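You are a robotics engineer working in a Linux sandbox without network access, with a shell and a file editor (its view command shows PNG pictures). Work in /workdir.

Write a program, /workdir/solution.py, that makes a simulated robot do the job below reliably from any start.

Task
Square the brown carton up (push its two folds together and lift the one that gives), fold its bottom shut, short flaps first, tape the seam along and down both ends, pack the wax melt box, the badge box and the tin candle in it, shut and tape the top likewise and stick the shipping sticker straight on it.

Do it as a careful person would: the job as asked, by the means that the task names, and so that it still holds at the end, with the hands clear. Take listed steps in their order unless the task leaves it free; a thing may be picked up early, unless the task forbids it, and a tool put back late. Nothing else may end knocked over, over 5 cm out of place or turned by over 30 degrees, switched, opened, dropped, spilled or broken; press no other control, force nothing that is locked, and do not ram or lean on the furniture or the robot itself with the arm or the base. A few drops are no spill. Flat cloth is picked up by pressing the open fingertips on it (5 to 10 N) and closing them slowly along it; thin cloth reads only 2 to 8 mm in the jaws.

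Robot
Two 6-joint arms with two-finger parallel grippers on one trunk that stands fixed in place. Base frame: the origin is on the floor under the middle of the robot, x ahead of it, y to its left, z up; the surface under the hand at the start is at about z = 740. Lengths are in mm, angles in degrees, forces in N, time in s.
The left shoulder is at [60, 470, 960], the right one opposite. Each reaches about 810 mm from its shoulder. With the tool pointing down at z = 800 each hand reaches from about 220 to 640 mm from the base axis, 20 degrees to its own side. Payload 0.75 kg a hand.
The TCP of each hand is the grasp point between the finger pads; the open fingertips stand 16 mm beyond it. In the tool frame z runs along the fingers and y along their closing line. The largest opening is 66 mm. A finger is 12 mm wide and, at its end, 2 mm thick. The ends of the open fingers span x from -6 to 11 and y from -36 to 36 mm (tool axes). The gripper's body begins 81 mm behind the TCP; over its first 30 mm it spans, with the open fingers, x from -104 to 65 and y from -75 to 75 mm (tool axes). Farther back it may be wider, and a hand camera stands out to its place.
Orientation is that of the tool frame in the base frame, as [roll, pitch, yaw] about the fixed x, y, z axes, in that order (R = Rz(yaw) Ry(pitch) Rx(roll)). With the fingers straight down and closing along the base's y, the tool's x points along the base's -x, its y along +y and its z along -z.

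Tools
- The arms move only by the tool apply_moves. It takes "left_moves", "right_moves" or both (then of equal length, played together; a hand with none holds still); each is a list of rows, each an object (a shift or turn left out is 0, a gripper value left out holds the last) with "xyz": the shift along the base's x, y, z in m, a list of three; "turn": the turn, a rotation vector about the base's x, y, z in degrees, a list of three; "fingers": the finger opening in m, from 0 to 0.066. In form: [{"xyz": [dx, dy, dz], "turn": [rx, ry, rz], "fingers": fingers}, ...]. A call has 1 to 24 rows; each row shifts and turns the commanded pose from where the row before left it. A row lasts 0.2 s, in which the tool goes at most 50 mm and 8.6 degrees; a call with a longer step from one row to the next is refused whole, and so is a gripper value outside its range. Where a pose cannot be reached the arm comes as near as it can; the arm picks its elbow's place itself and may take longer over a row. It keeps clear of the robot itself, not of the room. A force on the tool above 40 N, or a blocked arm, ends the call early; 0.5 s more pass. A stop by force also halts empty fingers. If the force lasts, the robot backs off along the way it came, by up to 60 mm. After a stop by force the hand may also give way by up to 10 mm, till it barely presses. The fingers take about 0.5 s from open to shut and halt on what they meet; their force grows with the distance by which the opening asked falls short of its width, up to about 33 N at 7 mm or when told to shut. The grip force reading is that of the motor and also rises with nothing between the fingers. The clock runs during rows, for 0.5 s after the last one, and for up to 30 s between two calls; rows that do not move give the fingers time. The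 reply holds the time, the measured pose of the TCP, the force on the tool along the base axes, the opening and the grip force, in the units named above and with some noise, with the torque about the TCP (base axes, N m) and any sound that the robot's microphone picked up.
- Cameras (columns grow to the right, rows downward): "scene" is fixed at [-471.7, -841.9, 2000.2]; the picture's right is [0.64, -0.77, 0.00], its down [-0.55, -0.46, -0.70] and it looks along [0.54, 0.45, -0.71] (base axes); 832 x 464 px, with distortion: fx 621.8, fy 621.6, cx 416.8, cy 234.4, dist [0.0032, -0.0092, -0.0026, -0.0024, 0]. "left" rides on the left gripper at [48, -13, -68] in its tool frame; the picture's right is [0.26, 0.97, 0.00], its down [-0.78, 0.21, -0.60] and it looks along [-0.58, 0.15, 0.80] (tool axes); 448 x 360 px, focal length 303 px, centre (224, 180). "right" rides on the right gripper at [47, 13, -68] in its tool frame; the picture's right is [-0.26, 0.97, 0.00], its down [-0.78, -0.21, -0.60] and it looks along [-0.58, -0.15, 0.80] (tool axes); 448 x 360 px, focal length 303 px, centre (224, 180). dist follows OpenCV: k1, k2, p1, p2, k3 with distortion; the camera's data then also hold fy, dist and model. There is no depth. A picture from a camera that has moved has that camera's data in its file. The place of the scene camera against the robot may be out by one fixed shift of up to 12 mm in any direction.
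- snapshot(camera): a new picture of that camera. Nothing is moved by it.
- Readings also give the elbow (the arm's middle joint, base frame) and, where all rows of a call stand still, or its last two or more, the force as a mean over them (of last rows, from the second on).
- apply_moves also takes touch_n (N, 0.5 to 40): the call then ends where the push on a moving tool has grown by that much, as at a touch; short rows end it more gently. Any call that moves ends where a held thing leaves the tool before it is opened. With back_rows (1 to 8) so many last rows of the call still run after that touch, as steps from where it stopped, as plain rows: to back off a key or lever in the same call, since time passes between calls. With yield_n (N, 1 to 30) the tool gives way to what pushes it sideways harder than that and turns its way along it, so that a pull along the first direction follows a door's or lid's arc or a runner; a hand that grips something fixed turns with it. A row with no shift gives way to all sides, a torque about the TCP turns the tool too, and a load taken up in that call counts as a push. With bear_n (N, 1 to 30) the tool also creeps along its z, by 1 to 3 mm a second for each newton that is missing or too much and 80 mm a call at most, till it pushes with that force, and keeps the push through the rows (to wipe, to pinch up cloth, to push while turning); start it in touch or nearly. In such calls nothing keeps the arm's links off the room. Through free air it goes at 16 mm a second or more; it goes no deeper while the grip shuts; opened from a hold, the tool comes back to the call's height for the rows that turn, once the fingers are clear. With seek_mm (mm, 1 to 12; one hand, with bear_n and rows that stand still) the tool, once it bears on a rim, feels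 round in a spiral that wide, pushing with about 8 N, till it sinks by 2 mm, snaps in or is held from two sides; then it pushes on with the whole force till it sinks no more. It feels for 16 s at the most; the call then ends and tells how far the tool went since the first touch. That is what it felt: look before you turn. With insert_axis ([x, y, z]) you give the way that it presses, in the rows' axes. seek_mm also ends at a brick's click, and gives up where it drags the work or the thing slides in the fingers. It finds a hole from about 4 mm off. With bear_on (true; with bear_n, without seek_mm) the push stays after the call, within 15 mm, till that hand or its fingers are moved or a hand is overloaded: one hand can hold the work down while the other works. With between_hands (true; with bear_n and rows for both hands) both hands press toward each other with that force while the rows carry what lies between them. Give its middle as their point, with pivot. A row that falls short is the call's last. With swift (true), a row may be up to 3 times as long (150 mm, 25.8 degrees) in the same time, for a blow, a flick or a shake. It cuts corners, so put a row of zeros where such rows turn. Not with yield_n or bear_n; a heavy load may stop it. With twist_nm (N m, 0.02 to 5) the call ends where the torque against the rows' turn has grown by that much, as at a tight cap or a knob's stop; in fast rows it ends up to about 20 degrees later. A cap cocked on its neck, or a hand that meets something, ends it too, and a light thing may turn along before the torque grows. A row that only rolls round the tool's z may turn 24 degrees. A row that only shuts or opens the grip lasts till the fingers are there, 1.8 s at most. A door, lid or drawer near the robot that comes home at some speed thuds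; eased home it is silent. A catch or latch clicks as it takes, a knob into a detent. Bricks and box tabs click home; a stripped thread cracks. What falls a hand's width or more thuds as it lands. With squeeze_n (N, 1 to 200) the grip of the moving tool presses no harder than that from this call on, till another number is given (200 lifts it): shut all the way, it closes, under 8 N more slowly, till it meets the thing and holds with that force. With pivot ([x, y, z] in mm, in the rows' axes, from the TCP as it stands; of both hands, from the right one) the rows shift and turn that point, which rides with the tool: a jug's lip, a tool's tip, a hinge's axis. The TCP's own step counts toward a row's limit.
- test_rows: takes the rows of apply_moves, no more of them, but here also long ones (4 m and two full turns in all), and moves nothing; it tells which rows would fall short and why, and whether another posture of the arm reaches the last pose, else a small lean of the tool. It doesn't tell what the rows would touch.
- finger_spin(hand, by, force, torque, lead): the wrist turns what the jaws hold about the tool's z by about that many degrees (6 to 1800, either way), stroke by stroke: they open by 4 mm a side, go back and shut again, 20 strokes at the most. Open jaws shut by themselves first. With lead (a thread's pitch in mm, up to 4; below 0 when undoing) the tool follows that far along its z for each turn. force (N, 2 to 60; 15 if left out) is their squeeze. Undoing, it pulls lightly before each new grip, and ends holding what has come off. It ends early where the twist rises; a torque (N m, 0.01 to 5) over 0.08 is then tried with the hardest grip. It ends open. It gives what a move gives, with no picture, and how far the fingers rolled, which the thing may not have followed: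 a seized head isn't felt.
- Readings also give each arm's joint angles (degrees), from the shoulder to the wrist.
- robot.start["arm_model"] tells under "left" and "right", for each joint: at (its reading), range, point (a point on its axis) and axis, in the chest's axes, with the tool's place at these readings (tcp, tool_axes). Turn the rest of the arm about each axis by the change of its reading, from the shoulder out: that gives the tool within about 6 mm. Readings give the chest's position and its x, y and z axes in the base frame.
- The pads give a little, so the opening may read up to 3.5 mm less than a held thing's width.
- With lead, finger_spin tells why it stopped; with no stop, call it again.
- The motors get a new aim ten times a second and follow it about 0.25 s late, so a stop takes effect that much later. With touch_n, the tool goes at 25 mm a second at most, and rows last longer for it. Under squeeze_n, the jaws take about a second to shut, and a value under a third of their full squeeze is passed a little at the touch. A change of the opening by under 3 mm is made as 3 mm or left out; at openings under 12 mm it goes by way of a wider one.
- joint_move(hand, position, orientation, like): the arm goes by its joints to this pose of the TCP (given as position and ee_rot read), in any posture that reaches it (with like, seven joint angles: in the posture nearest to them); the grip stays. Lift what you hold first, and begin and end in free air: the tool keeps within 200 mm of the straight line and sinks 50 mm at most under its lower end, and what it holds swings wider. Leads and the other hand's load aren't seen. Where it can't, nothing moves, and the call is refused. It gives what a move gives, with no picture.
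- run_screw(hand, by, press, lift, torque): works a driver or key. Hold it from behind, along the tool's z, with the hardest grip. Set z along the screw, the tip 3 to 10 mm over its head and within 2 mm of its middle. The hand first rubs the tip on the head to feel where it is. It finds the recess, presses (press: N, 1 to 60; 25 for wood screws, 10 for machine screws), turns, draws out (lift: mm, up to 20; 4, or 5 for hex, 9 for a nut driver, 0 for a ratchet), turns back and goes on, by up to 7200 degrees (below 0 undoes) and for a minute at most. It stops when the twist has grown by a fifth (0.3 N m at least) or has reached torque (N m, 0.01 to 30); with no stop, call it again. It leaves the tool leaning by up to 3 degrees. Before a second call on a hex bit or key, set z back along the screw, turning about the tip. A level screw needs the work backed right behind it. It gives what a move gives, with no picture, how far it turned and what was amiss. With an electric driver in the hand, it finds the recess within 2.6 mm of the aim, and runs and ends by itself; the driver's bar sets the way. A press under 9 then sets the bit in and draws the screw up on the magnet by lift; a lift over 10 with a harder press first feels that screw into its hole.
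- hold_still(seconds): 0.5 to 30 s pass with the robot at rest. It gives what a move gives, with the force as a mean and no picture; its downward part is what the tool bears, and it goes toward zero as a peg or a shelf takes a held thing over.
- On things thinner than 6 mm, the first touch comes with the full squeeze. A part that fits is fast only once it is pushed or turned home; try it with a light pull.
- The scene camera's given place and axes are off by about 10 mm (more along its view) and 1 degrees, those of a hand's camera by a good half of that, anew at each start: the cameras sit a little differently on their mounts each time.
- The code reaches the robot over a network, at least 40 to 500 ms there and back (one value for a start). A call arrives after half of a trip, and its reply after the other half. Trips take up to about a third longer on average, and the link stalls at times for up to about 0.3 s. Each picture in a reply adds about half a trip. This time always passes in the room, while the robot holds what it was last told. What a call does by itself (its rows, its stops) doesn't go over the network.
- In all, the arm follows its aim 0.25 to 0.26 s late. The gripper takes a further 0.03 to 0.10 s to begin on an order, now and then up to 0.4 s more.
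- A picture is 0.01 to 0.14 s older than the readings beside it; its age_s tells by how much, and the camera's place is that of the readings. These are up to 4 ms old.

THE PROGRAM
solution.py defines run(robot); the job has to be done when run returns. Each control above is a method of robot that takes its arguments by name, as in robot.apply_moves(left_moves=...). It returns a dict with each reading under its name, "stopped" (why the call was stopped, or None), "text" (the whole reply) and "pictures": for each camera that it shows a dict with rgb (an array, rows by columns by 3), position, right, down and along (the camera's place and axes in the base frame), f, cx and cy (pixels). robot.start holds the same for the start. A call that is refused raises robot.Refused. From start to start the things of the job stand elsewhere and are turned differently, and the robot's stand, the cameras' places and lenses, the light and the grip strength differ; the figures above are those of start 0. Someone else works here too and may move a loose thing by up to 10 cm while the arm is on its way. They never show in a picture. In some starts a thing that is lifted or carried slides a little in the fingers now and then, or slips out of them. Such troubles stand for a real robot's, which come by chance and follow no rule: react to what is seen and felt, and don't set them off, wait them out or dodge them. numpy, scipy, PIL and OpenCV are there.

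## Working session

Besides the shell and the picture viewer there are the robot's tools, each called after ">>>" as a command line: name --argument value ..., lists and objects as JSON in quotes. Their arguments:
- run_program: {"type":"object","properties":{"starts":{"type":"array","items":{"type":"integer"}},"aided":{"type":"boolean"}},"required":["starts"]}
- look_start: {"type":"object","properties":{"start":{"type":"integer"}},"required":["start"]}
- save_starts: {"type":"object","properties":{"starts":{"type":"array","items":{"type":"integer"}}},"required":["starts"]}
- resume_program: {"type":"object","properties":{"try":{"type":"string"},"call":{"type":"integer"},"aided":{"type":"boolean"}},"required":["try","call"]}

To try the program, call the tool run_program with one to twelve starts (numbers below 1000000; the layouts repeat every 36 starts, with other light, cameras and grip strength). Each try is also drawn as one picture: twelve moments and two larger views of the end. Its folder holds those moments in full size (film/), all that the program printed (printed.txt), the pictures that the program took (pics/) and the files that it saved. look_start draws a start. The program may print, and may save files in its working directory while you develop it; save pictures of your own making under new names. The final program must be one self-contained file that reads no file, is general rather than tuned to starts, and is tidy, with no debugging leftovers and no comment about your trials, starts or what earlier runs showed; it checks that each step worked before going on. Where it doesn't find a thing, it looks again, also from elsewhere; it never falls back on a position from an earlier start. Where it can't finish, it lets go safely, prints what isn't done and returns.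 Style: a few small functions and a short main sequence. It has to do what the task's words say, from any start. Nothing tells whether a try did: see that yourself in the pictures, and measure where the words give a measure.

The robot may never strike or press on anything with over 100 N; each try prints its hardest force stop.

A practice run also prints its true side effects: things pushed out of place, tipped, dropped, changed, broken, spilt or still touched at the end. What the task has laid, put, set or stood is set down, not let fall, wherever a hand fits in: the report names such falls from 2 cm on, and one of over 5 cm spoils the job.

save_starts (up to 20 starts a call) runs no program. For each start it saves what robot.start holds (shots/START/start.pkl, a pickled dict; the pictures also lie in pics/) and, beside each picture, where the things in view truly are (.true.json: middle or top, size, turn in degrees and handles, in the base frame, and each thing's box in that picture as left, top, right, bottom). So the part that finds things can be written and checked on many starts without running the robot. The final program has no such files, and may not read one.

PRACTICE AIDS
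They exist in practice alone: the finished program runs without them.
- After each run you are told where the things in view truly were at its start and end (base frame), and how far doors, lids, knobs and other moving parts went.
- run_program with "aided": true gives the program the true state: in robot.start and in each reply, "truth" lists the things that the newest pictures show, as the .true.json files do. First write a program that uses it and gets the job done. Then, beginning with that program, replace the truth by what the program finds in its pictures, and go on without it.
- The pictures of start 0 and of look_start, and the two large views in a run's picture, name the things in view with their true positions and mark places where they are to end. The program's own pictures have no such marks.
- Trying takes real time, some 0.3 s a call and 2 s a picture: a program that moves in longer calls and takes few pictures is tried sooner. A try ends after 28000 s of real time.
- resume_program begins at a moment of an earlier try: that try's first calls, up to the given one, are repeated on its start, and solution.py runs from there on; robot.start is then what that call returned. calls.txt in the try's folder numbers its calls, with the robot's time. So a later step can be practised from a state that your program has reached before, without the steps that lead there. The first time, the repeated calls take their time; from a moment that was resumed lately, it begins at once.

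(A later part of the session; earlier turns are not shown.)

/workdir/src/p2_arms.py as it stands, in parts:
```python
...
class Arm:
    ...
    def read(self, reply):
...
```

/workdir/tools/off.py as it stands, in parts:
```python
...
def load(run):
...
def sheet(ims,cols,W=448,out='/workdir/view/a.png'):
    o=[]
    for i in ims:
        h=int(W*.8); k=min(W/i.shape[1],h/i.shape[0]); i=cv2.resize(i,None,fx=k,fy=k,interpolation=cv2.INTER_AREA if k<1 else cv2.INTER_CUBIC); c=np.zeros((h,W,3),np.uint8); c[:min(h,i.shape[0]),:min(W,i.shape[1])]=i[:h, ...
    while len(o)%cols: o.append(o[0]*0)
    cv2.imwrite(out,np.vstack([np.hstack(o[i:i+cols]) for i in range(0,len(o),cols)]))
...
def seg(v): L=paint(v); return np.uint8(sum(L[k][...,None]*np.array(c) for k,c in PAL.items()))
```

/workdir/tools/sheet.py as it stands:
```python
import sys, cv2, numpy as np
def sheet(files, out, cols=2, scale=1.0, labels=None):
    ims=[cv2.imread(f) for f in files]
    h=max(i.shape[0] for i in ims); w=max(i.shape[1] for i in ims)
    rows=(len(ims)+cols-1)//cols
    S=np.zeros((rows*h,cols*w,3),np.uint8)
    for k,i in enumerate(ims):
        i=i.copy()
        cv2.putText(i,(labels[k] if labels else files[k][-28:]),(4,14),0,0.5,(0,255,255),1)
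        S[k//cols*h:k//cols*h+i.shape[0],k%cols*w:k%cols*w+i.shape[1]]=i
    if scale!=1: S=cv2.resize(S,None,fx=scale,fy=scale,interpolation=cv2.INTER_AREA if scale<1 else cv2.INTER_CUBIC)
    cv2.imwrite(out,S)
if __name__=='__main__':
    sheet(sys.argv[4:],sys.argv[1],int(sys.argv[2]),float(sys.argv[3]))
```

>>> run_program --starts '[0,3,8,15,16,24,33]' --aided true

```text
start 0: the program ran to its end; ended at 1498 s after 1101 calls; force stops 0; side effects: none; picture: runs/085_start0/film.png
truly, at the start (base frame, mm): brown carton middle [358.0, -149.0, 742.0], turned -79.0 degrees; wax melt box middle [340.0, 203.0, 756.0], turned -85.0 degrees; brown carton inside top [314.0, -157.0, 818.0], turned -79.0 degrees; badge box middle [248.0, 177.0, 754.0], turned 1.0 degrees; tin candle middle [279.0, 95.0, 758.0], turned -152.0 degrees; shipping sticker middle [473.0, 146.0, 815.0], turned -103.0 degrees; brown carton left wall middle [352.0, -119.0, 748.0], turned to 2.0 degrees (shut 90.0, open 0.0); brown carton back wall middle [386.0, -296.0, 751.0], turned to 178.0 degrees (shut 90.0, open 0.0); brown carton front top flap middle [445.0, -131.0, 742.0], turned to 0.0 degrees (shut 90.0, open 0.0); brown carton left top flap middle [435.0, -103.0, 748.0], turned to 0.0 degrees (shut 90.0, open 0.0); brown carton front bottom flap middle [270.0, -166.0, 742.0], turned to 0.0 degrees (shut 90.0, open 0.0); brown carton left bottom flap middle [268.0, -135.0, 748.0], turned to 0.0 degrees (shut 90.0, open 0.0); brown carton back top flap middle [474.0, -279.0, 751.0], turned to 0.0 degrees (shut 90.0, open 0.0); brown carton back bottom flap middle [299.0, -313.0, 751.0], turned to 0.0 degrees (shut 90.0, open 0.0); label feeder middle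 [498.0, 141.0, 777.0], turned -103.0 degrees; red tape gun middle [506.0, -491.0, 769.0], turned -8.0 degrees
truly, at the end (base frame, mm): brown carton middle [412.0, -213.0, 792.0], turned 151.0 degrees; wax melt box middle [478.0, -171.0, 763.0], turned -29.0 degrees; badge box middle [397.0, -124.0, 761.0], turned 150.0 degrees; tin candle middle [265.0, 287.0, 758.0], turned -10.0 degrees; shipping sticker middle [473.0, 146.0, 815.0], turned -103.0 degrees; brown carton front top flap middle [400.0, -236.0, 871.0], turned to -42.0 degrees (shut 90.0, open 0.0); label feeder middle [498.0, 141.0, 777.0], turned -103.0 degrees; brown carton left top flap middle [519.0, -185.0, 869.0], turned to 37.5 degrees (shut 90.0, open 0.0); brown carton right top flap middle [354.0, -94.0, 877.0], turned to 3.1 degrees (shut 90.0, open 0.0); brown carton back top flap middle [491.0, -55.0, 873.0], turned to -37.6 degrees (shut 90.0, open 0.0); red tape gun middle [427.0, -655.0, 769.0], turned 8.0 degrees; brown carton left wall middle [540.0, -195.0, 792.0], turned to 87.5 degrees (shut 90.0, open 0.0); brown carton front bottom flap middle [430.0, -180.0, 742.0], turned to 90.0 degrees (shut 90.0, open 0.0); brown carton right wall middle [352.0, -93.0, 792.0], turned to 87.5 degrees (shut 90.0, open 0.0); brown carton left bottom flap middle [506.0, -178.0, 745.0], turned to 89.7 degrees (shut 90.0, open 0.0); brown carton back wall middle [480.0, -75.0, 792.0], turned to 92.5 degrees (shut 90.0, open 0.0)
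truly, parts that move: brown carton left wall turns from 90 (shut) to 0 (open) degrees: 2 at the start, 2 to 135 on the way, 87.5 at the end; brown carton back wall turns from 90 (shut) to 0 (open) degrees: 178 at the start, 45 to 178 on the way, 92.5 at the end; brown carton front top flap turns from 90 (shut) to 0 (open) degrees: 0 at the start, -75.2 to 4.3 on the way, -42 at the end; brown carton left top flap turns from 90 (shut) to 0 (open) degrees: 0 at the start, 0 to 82.4 on the way, 37.5 at the end; brown carton front bottom flap turns from 90 (shut) to 0 (open) degrees: 0 at the start, -1.6 to 90.2 on the way, 90 at the end; brown carton left bottom flap turns from 90 (shut) to 0 (open) degrees: 0 at the start, 0 to 145.2 on the way, 89.7 at the end; brown carton back top flap turns from 90 (shut) to 0 (open) degrees: 0 at the start, -66.3 to 1.6 on the way, -37.6 at the end; brown carton back bottom flap turns from 90 (shut) to 0 (open) degrees: 0 at the start, -8.9 to 90.3 on the way, 90 at the end
FAILED fill
FAILED shut_top

start 3: the program ran to its end; ended at 900 s after 526 calls; force stops 0; side effects: none; picture: runs/085_start3/film.png
truly, at the start (base frame, mm): brown carton middle [343.0, -178.0, 742.0], turned -91.0 degrees; wax melt box middle [413.0, -15.0, 756.0], turned -174.0 degrees; brown carton inside top [299.0, -178.0, 818.0], turned -91.0 degrees; badge box middle [245.0, 126.0, 754.0], turned 93.0 degrees; tin candle middle [282.0, -3.0, 758.0], turned -97.0 degrees; shipping sticker middle [327.0, 218.0, 815.0], turned -94.0 degrees; label feeder middle [353.0, 216.0, 777.0], turned -94.0 degrees; brown carton left wall middle [344.0, -148.0, 748.0], turned to 2.0 degrees (shut 90.0, open 0.0); brown carton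 left top flap middle [429.0, -149.0, 748.0], turned to 0.0 degrees (shut 90.0, open 0.0); brown carton front top flap middle [432.0, -179.0, 742.0], turned to 0.0 degrees (shut 90.0, open 0.0); brown carton back wall middle [342.0, -328.0, 751.0], turned to 178.0 degrees (shut 90.0, open 0.0); brown carton left bottom flap middle [259.0, -147.0, 748.0], turned to 0.0 degrees (shut 90.0, open 0.0); brown carton front bottom flap middle [254.0, -177.0, 742.0], turned to 0.0 degrees (shut 90.0, open 0.0); brown carton back top flap middle [431.0, -329.0, 751.0], turned to 0.0 degrees (shut 90.0, open 0.0); brown carton back bottom flap middle [253.0, -327.0, 751.0], turned to 0.0 degrees (shut 90.0, open 0.0); leaflet middle [637.0, -120.0, 873.0], turned -100.0 degrees
truly, at the end (base frame, mm): brown carton middle [373.0, -191.0, 866.0], turned -4.0 degrees; wax melt box middle [475.0, 321.0, 756.0], turned 91.0 degrees; brown carton inside top [378.0, -115.0, 911.0], turned -4.0 degrees; badge box middle [260.0, 360.0, 754.0], turned 0.0 degrees; tin candle middle [371.0, 359.0, 758.0], turned 65.0 degrees; shipping sticker middle [327.0, 218.0, 815.0], turned -94.0 degrees; label feeder middle [353.0, 216.0, 777.0], turned -94.0 degrees; brown carton front bottom flap middle [375.0, -153.0, 917.0], turned to 90.3 degrees (shut 90.0, open 0.0); brown carton left bottom flap middle [312.0, -112.0, 913.0], turned to 90.0 degrees (shut 90.0, open 0.0); brown carton right bottom flap middle [449.0, -117.0, 913.0], turned to 90.0 degrees (shut 90.0, open 0.0); brown carton back wall middle [389.0, -38.0, 866.0], turned to 92.5 degrees (shut 90.0, open 0.0); brown carton back bottom flap middle [386.0, -76.0, 917.0], turned to 90.3 degrees (shut 90.0, open 0.0); brown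 carton front top flap middle [373.0, -190.0, 778.0], turned to 1.7 degrees (shut 90.0, open 0.0); brown carton left wall middle [274.0, -108.0, 866.0], turned to 87.5 degrees (shut 90.0, open 0.0); brown carton right wall middle [487.0, -121.0, 866.0], turned to 87.5 degrees (shut 90.0, open 0.0); brown carton back top flap middle [389.0, -38.0, 778.0], turned to -0.2 degrees (shut 90.0, open 0.0)
truly, parts that move: brown carton left wall turns from 90 (shut) to 0 (open) degrees: 2 at the start, 2 to 135 on the way, 87.5 at the end; brown carton left top flap turns from 90 (shut) to 0 (open) degrees: 0 at the start, 0 to 0 on the way, 0 at the end; brown carton front top flap turns from 90 (shut) to 0 (open) degrees: 0 at the start, -0.5 to 1.7 on the way, 1.7 at the end; brown carton back wall turns from 90 (shut) to 0 (open) degrees: 178 at the start, 45 to 178 on the way, 92.5 at the end; brown carton left bottom flap turns from 90 (shut) to 0 (open) degrees: 0 at the start, 0 to 144.9 on the way, 90 at the end; brown carton front bottom flap turns from 90 (shut) to 0 (open) degrees: 0 at the start, -0.5 to 90.3 on the way, 90.3 at the end; brown carton back top flap turns from 90 (shut) to 0 (open) degrees: 0 at the start, -1 to 3.8 on the way, -0.2 at the end; brown carton back bottom flap turns from 90 (shut) to 0 (open) degrees: 0 at the start, -8.6 to 90.3 on the way, 90.3 at the end
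FAILED tape_bottom

start 8: the program ran to its end; ended at 477 s after 282 calls; force stops 0; side effects: none; picture: runs/085_start8/film.png
truly, at the start (base frame, mm): brown carton middle [281.0, -245.0, 742.0], turned -84.0 degrees; wax melt box middle [231.0, -18.0, 756.0], turned -91.0 degrees; brown carton inside top [237.0, -250.0, 818.0], turned -84.0 degrees; badge box middle [350.0, 1.0, 754.0], turned -128.0 degrees; tin candle middle [363.0, 108.0, 758.0], turned -67.0 degrees; shipping sticker middle [471.0, -11.0, 815.0], turned -96.0 degrees; brown carton back wall middle [298.0, -394.0, 751.0], turned to 178.0 degrees (shut 90.0, open 0.0); brown carton back top flap middle [386.0, -385.0, 751.0], turned to 0.0 degrees (shut 90.0, open 0.0); label feeder middle [497.0, -14.0, 777.0], turned -96.0 degrees; brown carton back bottom flap middle [210.0, -404.0, 751.0], turned to 0.0 degrees (shut 90.0, open 0.0); red tape gun middle [334.0, -598.0, 769.0], turned 23.0 degrees; brown carton front top flap middle [370.0, -236.0, 742.0], turned to 0.0 degrees (shut 90.0, open 0.0); brown carton left wall middle [278.0, -215.0, 748.0], turned to 2.0 degrees (shut 90.0, open 0.0); brown carton front bottom flap middle [193.0, -255.0, 742.0], turned to 0.0 degrees (shut 90.0, open 0.0); brown carton left top flap middle [363.0, -206.0, 748.0], turned to 0.0 degrees (shut 90.0, open 0.0); brown carton left bottom flap middle [194.0, -225.0, 748.0], turned to 0.0 degrees (shut 90.0, open 0.0)
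truly, at the end (base frame, mm): brown carton middle [301.0, -120.0, 861.0], turned -66.0 degrees; wax melt box middle [270.0, 188.0, 756.0], turned 0.0 degrees; brown carton inside top [356.0, -96.0, 926.0], turned -66.0 degrees; badge box middle [441.0, 257.0, 754.0], turned -45.0 degrees; tin candle middle [372.0, 187.0, 758.0], turned 88.0 degrees; shipping sticker middle [471.0, -11.0, 815.0], turned -96.0 degrees; brown carton right bottom flap middle [388.0, -201.0, 965.0], turned to 0.0 degrees (shut 90.0, open 0.0); brown carton left bottom flap middle [302.0, -4.0, 965.0], turned to -1.4 degrees (shut 90.0, open 0.0); brown carton right wall middle [412.0, -190.0, 884.0], turned to 88.1 degrees (shut 90.0, open 0.0); brown carton left wall middle [326.0, 5.0, 884.0], turned to 88.1 degrees (shut 90.0, open 0.0); brown carton front bottom flap middle [277.0, -131.0, 945.0], turned to 0.1 degrees (shut 90.0, open 0.0); brown carton back bottom flap middle [414.0, -76.0, 992.0], turned to -2.2 degrees (shut 90.0, open 0.0); brown carton left top flap middle [350.0, 16.0, 803.0], turned to 0.0 degrees (shut 90.0, open 0.0); brown carton back wall middle [437.0, -65.0, 907.0], turned to 91.9 degrees (shut 90.0, open 0.0); brown carton right top flap middle [435.0, -180.0, 803.0], turned to -0.0 degrees (shut 90.0, open 0.0); brown carton back top flap middle [480.0, -46.0, 838.0], turned to -39.1 degrees (shut 90.0, open 0.0)
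truly, parts that move: brown carton back wall turns from 90 (shut) to 0 (open) degrees: 178 at the start, 45 to 178 on the way, 91.9 at the end; brown carton back top flap turns from 90 (shut) to 0 (open) degrees: 0 at the start, -78.1 to 0 on the way, -39.1 at the end; brown carton back bottom flap turns from 90 (shut) to 0 (open) degrees: 0 at the start, -14.6 to 0 on the way, -2.2 at the end; brown carton front top flap turns from 90 (shut) to 0 (open) degrees: 0 at the start, 0 to 1 on the way, 1 at the end; brown carton left wall turns from 90 (shut) to 0 (open) degrees: 2 at the start, 2 to 135 on the way, 88.1 at the end; brown carton front bottom flap turns from 90 (shut) to 0 (open) degrees: 0 at the start, 0 to 0.1 on the way, 0.1 at the end; brown carton left top flap turns from 90 (shut) to 0 (open) degrees: 0 at the start, 0 to 0 on the way, 0 at the end; brown carton left bottom flap turns from 90 (shut) to 0 (open) degrees: 0 at the start, -1.4 to 0 on the way, -1.4 at the end
FAILED stand

start 15: the program ran to its end; ended at 244 s after 154 calls; force stops 0; side effects: none; picture: runs/085_start15/film.png
truly, at the start (base frame, mm): brown carton middle [420.0, -110.0, 742.0], turned -67.0 degrees; wax melt box middle [483.0, 145.0, 756.0], turned -74.0 degrees; brown carton inside top [379.0, -128.0, 818.0], turned -67.0 degrees; badge box middle [383.0, 142.0, 754.0], turned -103.0 degrees; tin candle middle [537.0, 324.0, 758.0], turned 15.0 degrees; shipping sticker middle [630.0, 154.0, 815.0], turned -74.0 degrees; brown carton left bottom flap middle [330.0, -116.0, 748.0], turned to 0.0 degrees (shut 90.0, open 0.0); brown carton left wall middle [408.0, -82.0, 748.0], turned to 2.0 degrees (shut 90.0, open 0.0); brown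 carton front bottom flap middle [338.0, -145.0, 742.0], turned to 0.0 degrees (shut 90.0, open 0.0); brown carton left top flap middle [486.0, -49.0, 748.0], turned to 0.0 degrees (shut 90.0, open 0.0); brown carton front top flap middle [501.0, -75.0, 742.0], turned to 0.0 degrees (shut 90.0, open 0.0); brown carton back bottom flap middle [397.0, -283.0, 751.0], turned to 0.0 degrees (shut 90.0, open 0.0); brown carton back wall middle [479.0, -248.0, 751.0], turned to 178.0 degrees (shut 90.0, open 0.0); brown carton right bottom flap middle [413.0, -309.0, 744.0], turned to -0.0 degrees (shut 90.0, open 0.0); brown carton right wall middle [491.0, -276.0, 744.0], turned to 2.0 degrees (shut 90.0, open 0.0); brown carton back top flap middle [560.0, -213.0, 751.0], turned to 0.0 degrees (shut 90.0, open 0.0)
truly, at the end (base frame, mm): wax melt box middle [483.0, 145.0, 756.0], turned -74.0 degrees; badge box middle [371.0, 184.0, 754.0], turned 1.0 degrees; tin candle middle [537.0, 324.0, 758.0], turned 15.0 degrees; shipping sticker middle [630.0, 154.0, 815.0], turned -74.0 degrees; brown carton right bottom flap middle [413.0, -309.0, 744.0], turned to -0.0 degrees (shut 90.0, open 0.0); brown carton back bottom flap middle [397.0, -283.0, 751.0], turned to 0.0 degrees (shut 90.0, open 0.0); brown carton right wall middle [491.0, -276.0, 744.0], turned to 2.0 degrees (shut 90.0, open 0.0); brown carton back wall middle [479.0, -248.0, 751.0], turned to 178.0 degrees (shut 90.0, open 0.0); red tape gun middle [425.0, -643.0, 769.0], turned 6.0 degrees; brown carton right top flap middle [569.0, -242.0, 744.0], turned to -0.0 degrees (shut 90.0, open 0.0); brown carton back top flap middle [560.0, -213.0, 751.0], turned to 0.0 degrees (shut 90.0, open 0.0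); label feeder middle [655.0, 161.0, 777.0], turned -74.0 degrees; brown carton left top flap middle [486.0, -49.0, 748.0], turned to 0.0 degrees (shut 90.0, open 0.0); brown carton left wall middle [408.0, -82.0, 748.0], turned to 2.0 degrees (shut 90.0, open 0.0)
truly, parts that move: brown carton left bottom flap turns from 90 (shut) to 0 (open) degrees: 0 at the start, 0 to 0 on the way, 0 at the end; brown carton left wall turns from 90 (shut) to 0 (open) degrees: 2 at the start, 2 to 2 on the way, 2 at the end; brown carton front bottom flap turns from 90 (shut) to 0 (open) degrees: 0 at the start, 0 to 0 on the way, 0 at the end; brown carton left top flap turns from 90 (shut) to 0 (open) degrees: 0 at the start, 0 to 0 on the way, 0 at the end; brown carton front top flap turns from 90 (shut) to 0 (open) degrees: 0 at the start, 0 to 0 on the way, 0 at the end; brown carton back bottom flap turns from 90 (shut) to 0 (open) degrees: 0 at the start, 0 to 0 on the way, 0 at the end; brown carton back wall turns from 90 (shut) to 0 (open) degrees: 178 at the start, 178 to 178 on the way, 178 at the end; brown carton right bottom flap turns from 90 (shut) to 0 (open) degrees: -0 at the start, -0 to -0 on the way, -0 at the end
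FAILED clear_the_bench

start 16: the program ran to its end; ended at 1123 s after 686 calls; force stops 0; side effects: none; picture: runs/085_start16/film.png
truly, at the start (base frame, mm): wax melt box middle [335.0, 282.0, 756.0], turned -83.0 degrees; brown carton inside top [238.0, -100.0, 818.0], turned -71.0 degrees; badge box middle [244.0, 172.0, 754.0], turned -5.0 degrees; tin candle middle [469.0, 73.0, 758.0], turned -172.0 degrees; shipping sticker middle [463.0, 225.0, 815.0], turned -97.0 degrees; brown carton back wall middle [328.0, -228.0, 751.0], turned to 178.0 degrees (shut 90.0, open 0.0); brown carton left wall middle [270.0, -57.0, 748.0], turned to 2.0 degrees (shut 90.0, open 0.0); brown carton front top flap middle [364.0, -57.0, 742.0], turned to 0.0 degrees (shut 90.0, open 0.0); brown carton left top flap middle [351.0, -30.0, 748.0], turned to 0.0 degrees (shut 90.0, open 0.0); brown carton back top flap middle [412.0, -199.0, 751.0], turned to 0.0 degrees (shut 90.0, open 0.0); brown carton front bottom flap middle [196.0, -114.0, 742.0], turned to 0.0 degrees (shut 90.0, open 0.0); brown carton left bottom flap middle [190.0, -84.0, 748.0], turned to 0.0 degrees (shut 90.0, open 0.0); brown carton back bottom flap middle [244.0, -256.0, 751.0], turned to 0.0 degrees (shut 90.0, open 0.0); label feeder middle [489.0, 222.0, 777.0], turned -97.0 degrees; red tape gun middle [430.0, -467.0, 769.0], turned -7.0 degrees; leaflet middle [731.0, -63.0, 873.0], turned -92.0 degrees
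truly, at the end (base frame, mm): brown carton middle [363.0, -194.0, 792.0], turned 177.0 degrees; shipping sticker middle [383.0, -90.0, 845.0], turned -95.0 degrees; brown carton front top flap middle [365.0, -156.0, 843.0], turned to 90.2 degrees (shut 90.0, open 0.0); red tape gun middle [429.0, -468.0, 769.0], turned -8.0 degrees; label feeder middle [489.0, 222.0, 777.0], turned -97.0 degrees; brown carton right top flap middle [297.0, -112.0, 839.0], turned to 90.0 degrees (shut 90.0, open 0.0); brown carton back top flap middle [365.0, -78.0, 843.0], turned to 90.3 degrees (shut 90.0, open 0.0); brown carton left top flap middle [434.0, -121.0, 839.0], turned to 90.0 degrees (shut 90.0, open 0.0); brown carton back wall middle [367.0, -40.0, 792.0], turned to 91.7 degrees (shut 90.0, open 0.0); brown carton right wall middle [258.0, -111.0, 792.0], turned to 88.3 degrees (shut 90.0, open 0.0); brown carton left wall middle [472.0, -122.0, 792.0], turned to 88.3 degrees (shut 90.0, open 0.0)
truly, parts that move: brown carton back wall turns from 90 (shut) to 0 (open) degrees: 178 at the start, 45 to 178 on the way, 91.7 at the end; brown carton left wall turns from 90 (shut) to 0 (open) degrees: 2 at the start, 2 to 135 on the way, 88.3 at the end; brown carton front top flap turns from 90 (shut) to 0 (open) degrees: 0 at the start, -72.9 to 90.3 on the way, 90.2 at the end; brown carton left top flap turns from 90 (shut) to 0 (open) degrees: 0 at the start, 0 to 141.1 on the way, 90 at the end; brown carton back top flap turns from 90 (shut) to 0 (open) degrees: 0 at the start, -68.2 to 90.3 on the way, 90.3 at the end; brown carton front bottom flap turns from 90 (shut) to 0 (open) degrees: 0 at the start, -0.5 to 90.3 on the way, 90 at the end; brown carton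 left bottom flap turns from 90 (shut) to 0 (open) degrees: 0 at the start, 0 to 145 on the way, 89.7 at the end; brown carton back bottom flap turns from 90 (shut) to 0 (open) degrees: 0 at the start, -11.8 to 90.3 on the way, 90 at the end

start 24: the program ran to its end; ended at 1143 s after 630 calls; force stops 0; side effects: none; picture: runs/085_start24/film.png
truly, at the start (base frame, mm): brown carton middle [446.0, -269.0, 742.0], turned -83.0 degrees; wax melt box middle [330.0, -53.0, 756.0], turned 80.0 degrees; brown carton inside top [402.0, -275.0, 818.0], turned -83.0 degrees; badge box middle [289.0, 175.0, 754.0], turned 50.0 degrees; tin candle middle [234.0, 43.0, 758.0], turned 156.0 degrees; shipping sticker middle [387.0, 119.0, 815.0], turned -96.0 degrees; label feeder middle [413.0, 117.0, 777.0], turned -96.0 degrees; brown carton left bottom flap middle [358.0, -250.0, 748.0], turned to 0.0 degrees (shut 90.0, open 0.0); brown carton front bottom flap middle [358.0, -280.0, 742.0], turned to 0.0 degrees (shut 90.0, open 0.0); brown carton left wall middle [442.0, -239.0, 748.0], turned to 2.0 degrees (shut 90.0, open 0.0); brown carton back bottom flap middle [376.0, -429.0, 751.0], turned to 0.0 degrees (shut 90.0, open 0.0); brown carton left top flap middle [527.0, -229.0, 748.0], turned to 0.0 degrees (shut 90.0, open 0.0); brown carton back wall middle [464.0, -418.0, 751.0], turned to 178.0 degrees (shut 90.0, open 0.0); brown carton front top flap middle [534.0, -258.0, 742.0], turned to 0.0 degrees (shut 90.0, open 0.0); brown carton right bottom flap middle [384.0, -458.0, 744.0], turned to -0.0 degrees (shut 90.0, open 0.0); brown carton right wall middle [468.0, -448.0, 744.0], turned to 2.0 degrees (shut 90.0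, open 0.0)
truly, at the end (base frame, mm): brown carton middle [329.0, -272.0, 848.0], turned 99.0 degrees; wax melt box middle [442.0, 254.0, 756.0], turned 89.0 degrees; brown carton inside top [361.0, -190.0, 852.0], turned 99.0 degrees; badge box middle [267.0, 184.0, 754.0], turned -1.0 degrees; tin candle middle [336.0, 254.0, 758.0], turned -77.0 degrees; shipping sticker middle [387.0, 119.0, 815.0], turned -96.0 degrees; brown carton left wall middle [318.0, -201.0, 955.0], turned to 87.4 degrees (shut 90.0, open 0.0); brown carton left top flap middle [234.0, -215.0, 954.0], turned to 1.2 degrees (shut 90.0, open 0.0); brown carton left bottom flap middle [364.0, -194.0, 917.0], turned to 90.0 degrees (shut 90.0, open 0.0); brown carton front top flap middle [241.0, -286.0, 848.0], turned to 1.3 degrees (shut 90.0, open 0.0); brown carton front bottom flap middle [373.0, -227.0, 850.0], turned to 90.2 degrees (shut 90.0, open 0.0); label feeder middle [413.0, 117.0, 777.0], turned -96.0 degrees; brown carton back bottom flap middle [360.0, -150.0, 847.0], turned to 90.3 degrees (shut 90.0, open 0.0); brown carton back wall middle [305.0, -121.0, 849.0], turned to 92.6 degrees (shut 90.0, open 0.0); brown carton back top flap middle [217.0, -136.0, 849.0], turned to 1.4 degrees (shut 90.0, open 0.0); red tape gun middle [673.0, -369.0, 793.0], turned 93.0 degrees
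truly, parts that move: brown carton left bottom flap turns from 90 (shut) to 0 (open) degrees: 0 at the start, 0 to 144.2 on the way, 90 at the end; brown carton front bottom flap turns from 90 (shut) to 0 (open) degrees: 0 at the start, 0 to 90.3 on the way, 90.2 at the end; brown carton left wall turns from 90 (shut) to 0 (open) degrees: 2 at the start, 2 to 135 on the way, 87.4 at the end; brown carton back bottom flap turns from 90 (shut) to 0 (open) degrees: 0 at the start, -7.1 to 90.3 on the way, 90.3 at the end; brown carton left top flap turns from 90 (shut) to 0 (open) degrees: 0 at the start, 0 to 1.2 on the way, 1.2 at the end; brown carton back wall turns from 90 (shut) to 0 (open) degrees: 178 at the start, 45 to 178 on the way, 92.6 at the end; brown carton front top flap turns from 90 (shut) to 0 (open) degrees: 0 at the start, -2 to 2.7 on the way, 1.3 at the end; brown carton right bottom flap turns from 90 (shut) to 0 (open) degrees: -0 at the start, -0 to 147.1 on the way, 90 at the end
FAILED tape_bottom
FAILED flare

start 33: the program ran to its end; ended at 1112 s after 689 calls; force stops 0; side effects: none; picture: runs/085_start33/film.png
truly, at the start (base frame, mm): brown carton middle [469.0, -5.0, 742.0], turned -90.0 degrees; wax melt box middle [469.0, 180.0, 756.0], turned 0.0 degrees; brown carton inside top [424.0, -5.0, 818.0], turned -90.0 degrees; badge box middle [612.0, 133.0, 754.0], turned 179.0 degrees; tin candle middle [457.0, 272.0, 758.0], turned 40.0 degrees; shipping sticker middle [554.0, 290.0, 815.0], turned -90.0 degrees; brown carton front bottom flap middle [380.0, -5.0, 742.0], turned to 0.0 degrees (shut 90.0, open 0.0); brown carton back bottom flap middle [380.0, -155.0, 751.0], turned to 0.0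 degrees (shut 90.0, open 0.0); brown carton left bottom flap middle [384.0, 25.0, 748.0], turned to 0.0 degrees (shut 90.0, open 0.0); label feeder middle [580.0, 290.0, 777.0], turned -90.0 degrees; brown carton right bottom flap middle [384.0, -185.0, 744.0], turned to -0.0 degrees (shut 90.0, open 0.0); brown carton left wall middle [469.0, 25.0, 748.0], turned to 2.0 degrees (shut 90.0, open 0.0); brown carton back wall middle [469.0, -155.0, 751.0], turned to 178.0 degrees (shut 90.0, open 0.0); brown carton right wall middle [469.0, -185.0, 744.0], turned to 2.0 degrees (shut 90.0, open 0.0); brown carton left top flap middle [554.0, 25.0, 748.0], turned to 0.0 degrees (shut 90.0, open 0.0); brown carton front top flap middle [558.0, -5.0, 742.0], turned to 0.0 degrees (shut 90.0, open 0.0)
truly, at the end (base frame, mm): brown carton middle [369.0, -185.0, 792.0], turned 177.0 degrees; shipping sticker middle [389.0, -76.0, 845.0], turned -94.0 degrees; brown carton front top flap middle [371.0, -146.0, 843.0], turned to 90.2 degrees (shut 90.0, open 0.0); red tape gun middle [481.0, -415.0, 769.0], turned 9.0 degrees; brown carton right top flap middle [303.0, -103.0, 839.0], turned to 90.0 degrees (shut 90.0, open 0.0); brown carton left top flap middle [440.0, -112.0, 839.0], turned to 90.0 degrees (shut 90.0, open 0.0); brown carton back top flap middle [371.0, -69.0, 843.0], turned to 90.3 degrees (shut 90.0, open 0.0); brown carton back wall middle [373.0, -31.0, 792.0], turned to 91.7 degrees (shut 90.0, open 0.0); label feeder middle [580.0, 290.0, 777.0], turned -90.0 degrees; brown carton right wall middle [265.0, -102.0, 792.0], turned to 88.3 degrees (shut 90.0, open 0.0); brown carton left wall middle [478.0, -113.0, 792.0], turned to 88.3 degrees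 (shut 90.0, open 0.0)
truly, parts that move: brown carton front bottom flap turns from 90 (shut) to 0 (open) degrees: 0 at the start, 0 to 90.3 on the way, 90 at the end; brown carton back bottom flap turns from 90 (shut) to 0 (open) degrees: 0 at the start, -9.8 to 90.3 on the way, 90 at the end; brown carton left bottom flap turns from 90 (shut) to 0 (open) degrees: 0 at the start, 0 to 144.5 on the way, 89.7 at the end; brown carton right bottom flap turns from 90 (shut) to 0 (open) degrees: -0 at the start, -0 to 146.1 on the way, 89.7 at the end; brown carton left wall turns from 90 (shut) to 0 (open) degrees: 2 at the start, 2 to 135 on the way, 88.3 at the end; brown carton back wall turns from 90 (shut) to 0 (open) degrees: 178 at the start, 45 to 178 on the way, 91.7 at the end; brown carton right wall turns from 90 (shut) to 0 (open) degrees: 2 at the start, 2 to 135 on the way, 88.3 at the end; brown carton left top flap turns from 90 (shut) to 0 (open) degrees: 0 at the start, 0 to 141 on the way, 90 at the end
```

```bash
cd /workdir; for s in 0 3 8 15 16 24 33; do echo "--- $s"; grep -E "^==== [a-z]|TROUBLE" runs/085_start$s/log.txt | sed 's/  ## TROUBLE/   T:/; s/==== //; s/ real [0-9]* sim / t/; s/ call / /' | cut -c1-70 | tr '\n' ';' | tr -s ' '; echo; done; tail -1 runs/085_start16/log.txt; grep -E "^==== end" runs/085_start*/log.txt
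```

```text
--- 0
find_everything 0 t0.0;clear_the_bench 49 t67.8;erect 92 t146.2;stand 162 t251.6;shut_bottom 179 t278.9;tape_bottom 251 t402.9;flip 431 t695.8;flare 466 t756.7;fill 490 t808.5; T: the badge box has been moved; T: the badge box is nowhere to be seen; T: the left arm cannot follow its path; T: the badge box has been moved; T: the badge box has been moved; T: the badge box has been moved; T: the badge box has been moved; T: the badge box has been moved; T: the left arm cannot follow its path; T: the badge box has been moved; T: the badge box has been moved; T: the badge box has been moved; T: the right arm cannot follow its path; T: the right arm cannot follow its path; T: the right arm cannot follow its path; T: the right arm cannot follow its path; T: the right arm cannot follow its path; T: the right arm cannot follow its path; T: the right arm cannot follow its path; T: the right arm cannot follow its path; T: the right arm cannot follow its path; T: the right arm cannot follow its path; T: the right arm cannot follow its path; T: the right arm cannot follow its path; T: the right arm cannot follow its path;shut_top 927 t1308.3; T: the carton has been moved; T: the carton is not in a state that is recognised; T: the carton is not in a state that is recognised; T: the carton is not in a state that is recognised; T: the carton is not in a state that is recognised; T: the carton is not in a state that is recognised; T: the carton is not in a state that is recognised; T: the carton is not in a state that is recognised; T: the carton is not in a state that is recognised; T: the carton is not in a state that is recognised; T: the carton is not in a state that is recognised;
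--- 3
find_everything 0 t0.0;clear_the_bench 42 t59.1;erect 117 t208.1;stand 184 t312.5;shut_bottom 201 t341.7;tape_bottom 273 t470.0; T: the tape gun has slipped in the fingers; T: a move was stopped: stopped in row 4 (right hand): the held thin; T: a move was stopped: stopped in row 16 (right hand): the held thi; T: the tape gun has slipped in the fingers;
--- 8
find_everything 0 t0.0;clear_the_bench 40 t53.1;erect 124 t204.0;stand 194 t312.8; T: the carton is not in a state that is recognised; T: the carton is not in a state that is recognised; T: the carton is not in a state that is recognised; T: the carton is not in a state that is recognised; T: the carton is not in a state that is recognised;
--- 15
find_everything 0 t0.0;clear_the_bench 36 t54.6; T: the wax melt box has been moved; T: a move was stopped: out of reach; T: the wax melt box has been moved; T: the wax melt box has been moved; T: the wax melt box has been moved; T: the wax melt box has been moved; T: the wax melt box has been moved;
--- 16
find_everything 0 t0.0;clear_the_bench 51 t73.2;erect 94 t151.9;stand 164 t256.7;shut_bottom 181 t283.5;tape_bottom 253 t407.0;flip 342 t552.6;flare 360 t586.8;fill 384 t638.4;shut_top 466 t764.5;tape_top 546 t893.2;gun_back 632 t1034.3;sticker 649 t1055.2;end 686 t1122.2;
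--- 24
find_everything 0 t0.0;clear_the_bench 40 t62.8; T: a move was stopped: out of reach; T: a move was stopped: out of reach;erect 135 t246.6;stand 217 t402.0;shut_bottom 234 t435.2;tape_bottom 305 t581.6; T: a move was stopped: stopped in row 15 (right hand): the held thi; T: the right arm cannot follow its path; T: the right arm cannot follow its path; T: the right arm cannot follow its path; T: the right arm cannot follow its path; T: the right arm cannot follow its path; T: the right arm cannot follow its path; T: the right arm cannot follow its path; T: the right arm cannot follow its path; T: the right arm cannot follow its path; T: the right arm cannot follow its path; T: the right arm cannot follow its path; T: the right arm cannot follow its path; T: the right arm cannot follow its path;flip 491 t894.4;flare 536 t991.4; T: the carton has been moved; T: the carton is not in a state that is recognised; T: the carton is not in a state that is recognised; T: the carton is not in a state that is recognised; T: the carton is not in a state that is recognised; T: the carton is not in a state that is recognised;
--- 33
find_everything 0 t0.0;clear_the_bench 40 t46.0;erect 82 t130.1;stand 153 t235.6;shut_bottom 170 t266.9;tape_bottom 257 t409.3;flip 345 t551.2;flare 363 t585.1;fill 387 t635.7;shut_top 469 t755.5;tape_top 549 t883.4;gun_back 635 t1023.1;sticker 652 t1044.5;end 689 t1112.2;
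==== end call 686 real 3556 sim 1122.2
runs/085_start16/log.txt:==== end call 686 real 3556 sim 1122.2
runs/085_start33/log.txt:==== end call 689 real 3509 sim 1112.2
```

View /workdir/runs/085_start16/film.png

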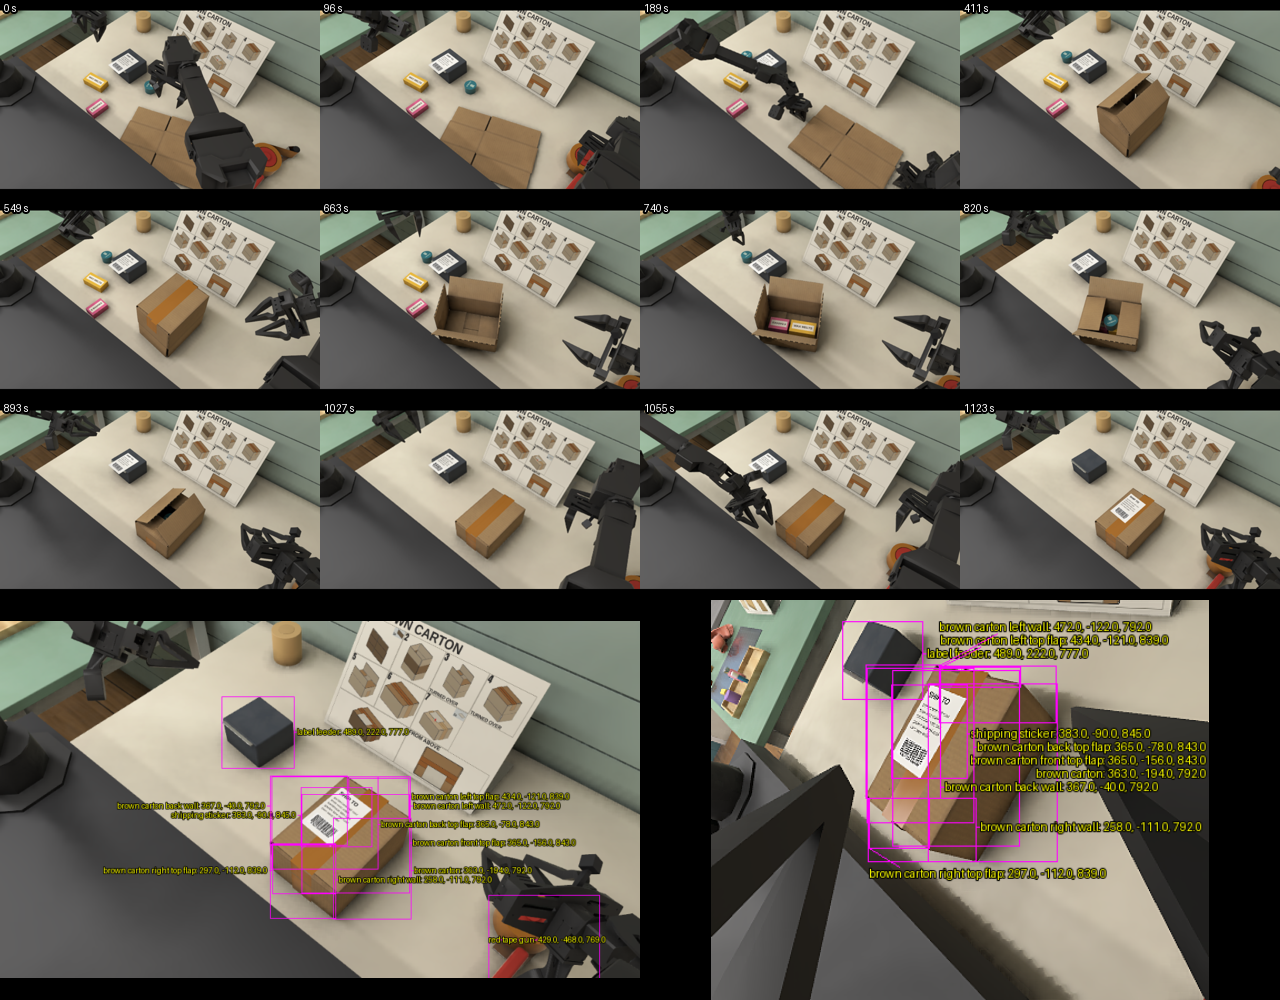

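```bash
cd /workdir; W=190 tools/st 085_start0 fill '##' | head -32; echo; W=190 tools/st 085_start15 clear_the_bench '##|!' | head -30
```

```text
## [494] check_carton upright 331.3 -114.0 2.9 91.9 flaps -39 1 -37 -14 q 0.89 | true 332.5 -115.5 792.3 az -177.6 uz -0.00 vz 1.00 th 88 ft=-39 fb=90 rt=0 bt=-38 bb=90 lt=0 lb=90
## [505] see_carton upright 314.2 -56.9 -62.3 92.7 flaps -40 -1 -39 3 q 0.84 | true 315.8 -61.5 792.3 az 117.8 uz -0.00 vz 1.00 th 88 ft=-39 rt=0 rb=90 bt=-38 bb=90 lt=0 lb=90
## [508] find wax melt box 340.8 209.1 -85.0 7.8 | true ([340.0, 203.0, 756.0], -85.0, 0)
## [512] carry wax melt box 339.8 208.8 -84.5 5.7 5.7 | true ([340.0, 203.0, 756.0], -85.0, 0)
## packed wax melt box True q 0.80 true ('52 -5 -82', -1, 0)
## [529] see_carton upright 314.6 -55.9 -62.3 92.4 flaps -40 0 -39 4 q 0.80 | true 315.8 -61.5 792.2 az 117.8 uz 0.00 vz 1.00 th 88 ft=-39 rt=0 rb=90 bt=-38 bb=90 lt=0
## [532] find badge box 246.0 181.3 -0.0 8.2 | true ([248.0, 177.0, 754.0], 1.0, 0)
## [536] carry badge box 247.6 181.2 0.1 7.0 | true ([248.0, 177.0, 754.0], 1.0, 0)
## packed badge box False q 0.18 true ('-41 -4 -84', 180, 0)
## [553] see_carton upright 314.3 -57.0 -62.3 92.4 flaps -39 -1 -39 3 q 0.83 | true 315.8 -61.5 792.2 az 117.8 uz 0.00 vz 1.00 th 88 ft=-39 rt=0 rb=90 bt=-38 bb=90 lt=0
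## [556] find badge box NOT FOUND 0.0 0.7 | true ([292.0, -22.0, 761.0], 118.0, 0)
## [565] find badge box NOT FOUND 0.0 2.0 | true ([292.0, -22.0, 761.0], 118.0, 0)
## [574] find badge box 289.5 -14.7 -64.5 0.0 3.7 | true ([292.0, -22.0, 761.0], 118.0, 0)
## [578] carry badge box NOT FOUND 0.0 0.1 | true ([298.0, -96.0, 761.0], 129.0, 0)
## TROUBLE the badge box has been moved
## [589] find badge box NOT FOUND 0.1 1.2 | true ([297.0, -97.0, 761.0], 129.0, 0)
## [598] find badge box NOT FOUND 0.1 3.4 | true ([297.0, -97.0, 761.0], 129.0, 0)
## [607] find badge box NOT FOUND 0.1 1.5 | true ([297.0, -97.0, 761.0], 129.0, 0)
## [616] find badge box NOT FOUND 0.1 2.5 | true ([297.0, -97.0, 761.0], 129.0, 0)
## TROUBLE the badge box is nowhere to be seen
## [623] find badge box NOT FOUND 0.1 1.3 | true ([297.0, -97.0, 761.0], 129.0, 0)
## [632] find badge box 295.9 -94.5 -47.9 0.1 4.3 | true ([297.0, -97.0, 761.0], 129.0, 0)
## TROUBLE the left arm cannot follow its path
## [639] find badge box NOT FOUND 2.3 2.5 | true ([297.0, -97.0, 761.0], 129.0, 0)
## [648] find badge box 296.0 -95.7 -44.1 4.1 4.1 | true ([297.0, -97.0, 761.0], 129.0, 0)
## [652] carry badge box NOT FOUND 0.0 0.1 | true ([325.0, -157.0, 761.0], 133.0, 0)
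## TROUBLE the badge box has been moved
## [663] find badge box NOT FOUND 0.0 1.4 | true ([325.0, -157.0, 761.0], 133.0, 0)
## [672] find badge box 327.3 -154.6 -44.4 0.3 3.8 | true ([325.0, -157.0, 761.0], 133.0, 0)
## [676] carry badge box NOT FOUND 0.0 1.1 | true ([363.0, -135.0, 761.0], 140.0, 0)
## TROUBLE the badge box has been moved
## TROUBLE the badge box has been moved

## [39] find tape gun 495.7 -504.3 1.4 8.0 | true ([498.0, -502.0, 769.0], 1.0, 0)
## [43] grasp_gun tape gun 496.4 -505.6 0.2 8.9 | true ([498.0, -502.0, 769.0], 1.0, 0)
## [53] find tape gun 424.6 -644.7 5.2 8.0 | true ([425.0, -643.0, 769.0], 6.0, 0)
## [56] find badge box 386.2 144.7 76.9 8.7 | true ([383.0, 142.0, 754.0], -103.0, 0)
## [60] carry badge box 386.6 144.4 76.9 9.7 | true ([383.0, 142.0, 754.0], -103.0, 0)
## [72] find badge box 374.4 187.9 -179.3 8.7 | true ([371.0, 184.0, 754.0], 1.0, 0)
## [75] find tin candle 539.8 325.7 0.8 7.8 | true ([537.0, 324.0, 758.0], 15.0, 0)
## [78] find wax melt box 487.9 149.0 -75.4 7.0 | true ([483.0, 145.0, 756.0], -74.0, 0)
## [82] carry wax melt box NOT FOUND 2.1 2.1 | true ([483.0, 145.0, 756.0], -74.0, 0)
## TROUBLE the wax melt box has been moved
! right hand out of reach, approached as far as the arm can: row 1 (row 1: joint 5 at its end (1 is at the shoulder); short by 8.0 mm and 0.0 degrees)
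## TROUBLE a move was stopped: out of reach
## [97] find wax melt box 487.8 148.2 -75.6 7.1 | true ([483.0, 145.0, 756.0], -74.0, 0)
## [101] carry wax melt box NOT FOUND 2.6 1.7 | true ([483.0, 145.0, 756.0], -74.0, 0)
## TROUBLE the wax melt box has been moved
## [112] find wax melt box 487.7 148.1 -75.5 7.1 | true ([483.0, 145.0, 756.0], -74.0, 0)
## [116] carry wax melt box NOT FOUND 2.2 0.9 | true ([483.0, 145.0, 756.0], -74.0, 0)
## TROUBLE the wax melt box has been moved
## [127] find wax melt box 487.5 148.2 -75.5 7.1 | true ([483.0, 145.0, 756.0], -74.0, 0)
## [131] carry wax melt box NOT FOUND 2.4 1.2 | true ([483.0, 145.0, 756.0], -74.0, 0)
## TROUBLE the wax melt box has been moved
## [142] find wax melt box 487.7 148.2 -75.6 7.0 | true ([483.0, 145.0, 756.0], -74.0, 0)
## [146] carry wax melt box NOT FOUND 2.1 2.1 | true ([483.0, 145.0, 756.0], -74.0, 0)
## TROUBLE the wax melt box has been moved
## TROUBLE the wax melt box has been moved
```

```bash
cd /workdir; cat tools/off.py tools/show.py; ls runs/085_start0/v5[0-5]* runs/085_start15/v0[78]*
```

```text
# offline: rebuild the views of a run
import sys,glob,pickle,time,os
exec(''.join(open(f).read() for f in sorted(glob.glob('/workdir/src/p*.py'))))
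np.set_printoptions(precision=1,suppress=True,linewidth=200)
class FakeRig(Rig):
    def __init__(s): 
        s.left=Arm('left',1,ZERO); s.right=Arm('right',-1,ZERO); s.arms=(s.left,s.right)
def load(run):
    d=sorted(glob.glob(f'/workdir/runs/{run}*'))[0]; D=pickle.load(open(d+'/shots.pkl','rb')); rig=FakeRig(); rig.scene_error=D['scene']
    for a,(o,t,m,g) in zip(rig.arms,D['cal']): a.offsets,a.shift,a.mount,a.given_mount=o,t,Pose(*m),Pose(*g)
    V=[]; T={}
    for s in D['shots']:
        arm={'left':rig.left,'right':rig.right}.get(s['cam'])
        if arm: arm.q=s['q']; arm.opening=s['opening']
        v=View(rig,arm,dict(s['pic'],rgb=cv2.imread(f"{d}/v{s['n']:03d}_{s['cam']}.png")[...,::-1].copy())); v.truth=s['truth']; v.n=s['n']; v.by=s['by']; v.poses=s['poses']; V.append(v)
        for k,t in v.truth.items(): T.setdefault(k,t)
    cams={None:'scene',rig.left:'left',rig.right:'right'}
    rig.table_tones={a:(D["tones"][n] if D.get("tones") else ZERO) for a,n in cams.items()}
    return rig,V,T
def draw(v,parts,col=(0,255,0),im=None):
    im=v.rgb[...,::-1].copy() if im is None else im
    m,_=outline(v,parts)
    for p in mark_pixels(v,parts,m): cv2.circle(im,tuple(np.int32(np.round(p))),0,col,-1)
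    return im
def sheet(ims,cols,W=448,out='/workdir/view/a.png'):
    o=[]
    for i in ims:
        h=int(W*.8); k=min(W/i.shape[1],h/i.shape[0]); i=cv2.resize(i,None,fx=k,fy=k,interpolation=cv2.INTER_AREA if k<1 else cv2.INTER_CUBIC); c=np.zeros((h,W,3),np.uint8); c[:min(h,i.shape[0]),:min(W,i.shape[1])]=i[:h,:W]; o.append(c)
    while len(o)%cols: o.append(o[0]*0)
    cv2.imwrite(out,np.vstack([np.hstack(o[i:i+cols]) for i in range(0,len(o),cols)]))
PAL=dict(table=(200,200,200),white=(255,255,255),wall=(120,160,120),card=(60,110,170),tape=(0,120,255),red=(0,0,220),yellow=(0,230,230),pink=(200,100,255),teal=(170,170,0),dark=(0,0,0))
def seg(v): L=paint(v); return np.uint8(sum(L[k][...,None]*np.array(c) for k,c in PAL.items()))
import sys,glob,os
sys.path.insert(0,'/workdir/tools')
from sheet import sheet
import cv2,numpy as np
# usage: show.py [run|-] cols width n n n ...   (n: picture numbers; 'all', 'scene', 'left', 'right')
run=sorted(glob.glob('/workdir/runs/*'))[-1] if sys.argv[1]=='-' else sorted(glob.glob(f'/workdir/runs/{sys.argv[1]}*'))[0]
cols=int(sys.argv[2]); W=int(sys.argv[3]); fs=sorted(glob.glob(run+'/v*_*.png')); sel=[]
for a in sys.argv[4:]:
    if a=='all': sel+=[f for f in fs if '/000_' not in f]
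    elif a=='film': sel+=sorted(glob.glob(run+'/film/*.png'))
    elif a in('scene','left','right'): sel+=[f for f in fs if a in os.path.basename(f) and '/000_' not in f]
    elif '-' in a:
        lo,hi=a.rstrip('slr').split('-'); c=a[-1] if a[-1] in 'slr' else ''
        sel+=[f for f in fs if int(lo)<=int(os.path.basename(f).split('_')[0][1:])<=int(hi) and os.path.basename(f).split('_')[1].startswith(c)]
    else: sel+=[f for f in fs if int(os.path.basename(f).split('_')[0][1:])==int(a)]
ims=[]
for f in sel:
    i=cv2.imread(f); h=int(W*(0.56 if all('scene' in g or 'film' in g for g in sel) else 0.8)); k=min(W/i.shape[1],h/i.shape[0])
    i=cv2.resize(i,None,fx=k,fy=k,interpolation=cv2.INTER_AREA if k<1 else cv2.INTER_CUBIC)
    o=np.zeros((h,W,3),np.uint8); o[:min(h,i.shape[0]),:min(W,i.shape[1])]=i[:h,:W]
    cv2.putText(o,os.path.basename(f)[:-4],(3,14),0,0.5,(0,255,255),1); ims.append(o)
while len(ims)%cols: ims.append(ims[0]*0)
cv2.imwrite('/workdir/view/a.png',np.vstack([np.hstack(ims[i:i+cols]) for i in range(0,len(ims),cols)]))
runs/085_start0/v502_left.png
runs/085_start0/v504_right.png
runs/085_start0/v505_scene.png
runs/085_start0/v507_left.png
runs/085_start0/v508_scene.png
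runs/085_start0/v511_left.png
runs/085_start0/v512_scene.png
runs/085_start0/v524_left.png
runs/085_start0/v526_left.png
runs/085_start0/v528_right.png
runs/085_start0/v529_scene.png
runs/085_start0/v531_left.png
runs/085_start0/v532_scene.png
runs/085_start0/v535_left.png
runs/085_start0/v536_scene.png
runs/085_start0/v548_left.png
runs/085_start0/v550_left.png
runs/085_start0/v552_right.png
runs/085_start0/v553_scene.png
runs/085_start0/v555_left.png
runs/085_start0/v556_scene.png
runs/085_start0/v558_left.png
runs/085_start15/v071_left.png
runs/085_start15/v072_scene.png
runs/085_start15/v074_left.png
runs/085_start15/v075_scene.png
runs/085_start15/v077_left.png
runs/085_start15/v078_scene.png
runs/085_start15/v081_left.png
runs/085_start15/v082_scene.png
```

```bash
cd /workdir; cat > /tmp/a.py <<'EOF'
exec(open('/workdir/tools/off.py').read())
ims=[]
for run,ns in (('085_start0',(524,548)),('085_start15',(81,82))):
    rig,V,T=load(run)
    for v in V:
        if v.n in ns: ims+=[v.rgb[...,::-1],seg(v)]
sheet(ims,4,330)
EOF
python3 /tmp/a.py; for s in 16 33; do grep -h "## packed\|## sticker\|## shows\|## taped" runs/085_start$s/log.txt; done
```

```text
  ## taped False
  ## shows 11111111111111 66666666677777
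  ## shows 111 766
  ## taped True
  ## shows 11111111111111 66666666677777
  ## shows 00000000000000 00000000000000
  ## packed wax melt box True q 0.80 true ('48 -1 -82', 0, 0)
  ## packed badge box True q 0.47 true ('-48 1 -84', 181, 0)
  ## packed tin candle True q 0.78 true ('0 0 -50', 34, 4)
  ## taped False
  ## shows 11111111111111 66666677677776
  ## shows 111 554
  ## taped True
  ## sticker None q 0.00 true ('81 346 -30', -94, 0)
  ## sticker [16.7 29.6 -1.6] q 0.89 true ('17 27 0', -92, 0)
  ## taped False
  ## shows 11111111111111 55666666666556
  ## shows 111 999
  ## taped True
  ## shows 11111111111111 55666666666556
  ## shows 00000000000000 00000000000000
  ## packed wax melt box True q 0.82 true ('47 -1 -82', 3, 0)
  ## packed badge box True q 0.40 true ('-50 0 -84', 180, 0)
  ## packed tin candle True q 0.72 true ('-1 -2 -50', 48, 4)
  ## taped False
  ## shows 11111111111111 66667676666666
  ## shows 111 988
  ## taped True
  ## sticker None q 0.00 true ('164 407 -30', -87, 0)
  ## sticker [16.7 33.  -0.8] q 0.91 true ('17 32 0', -91, 0)
```

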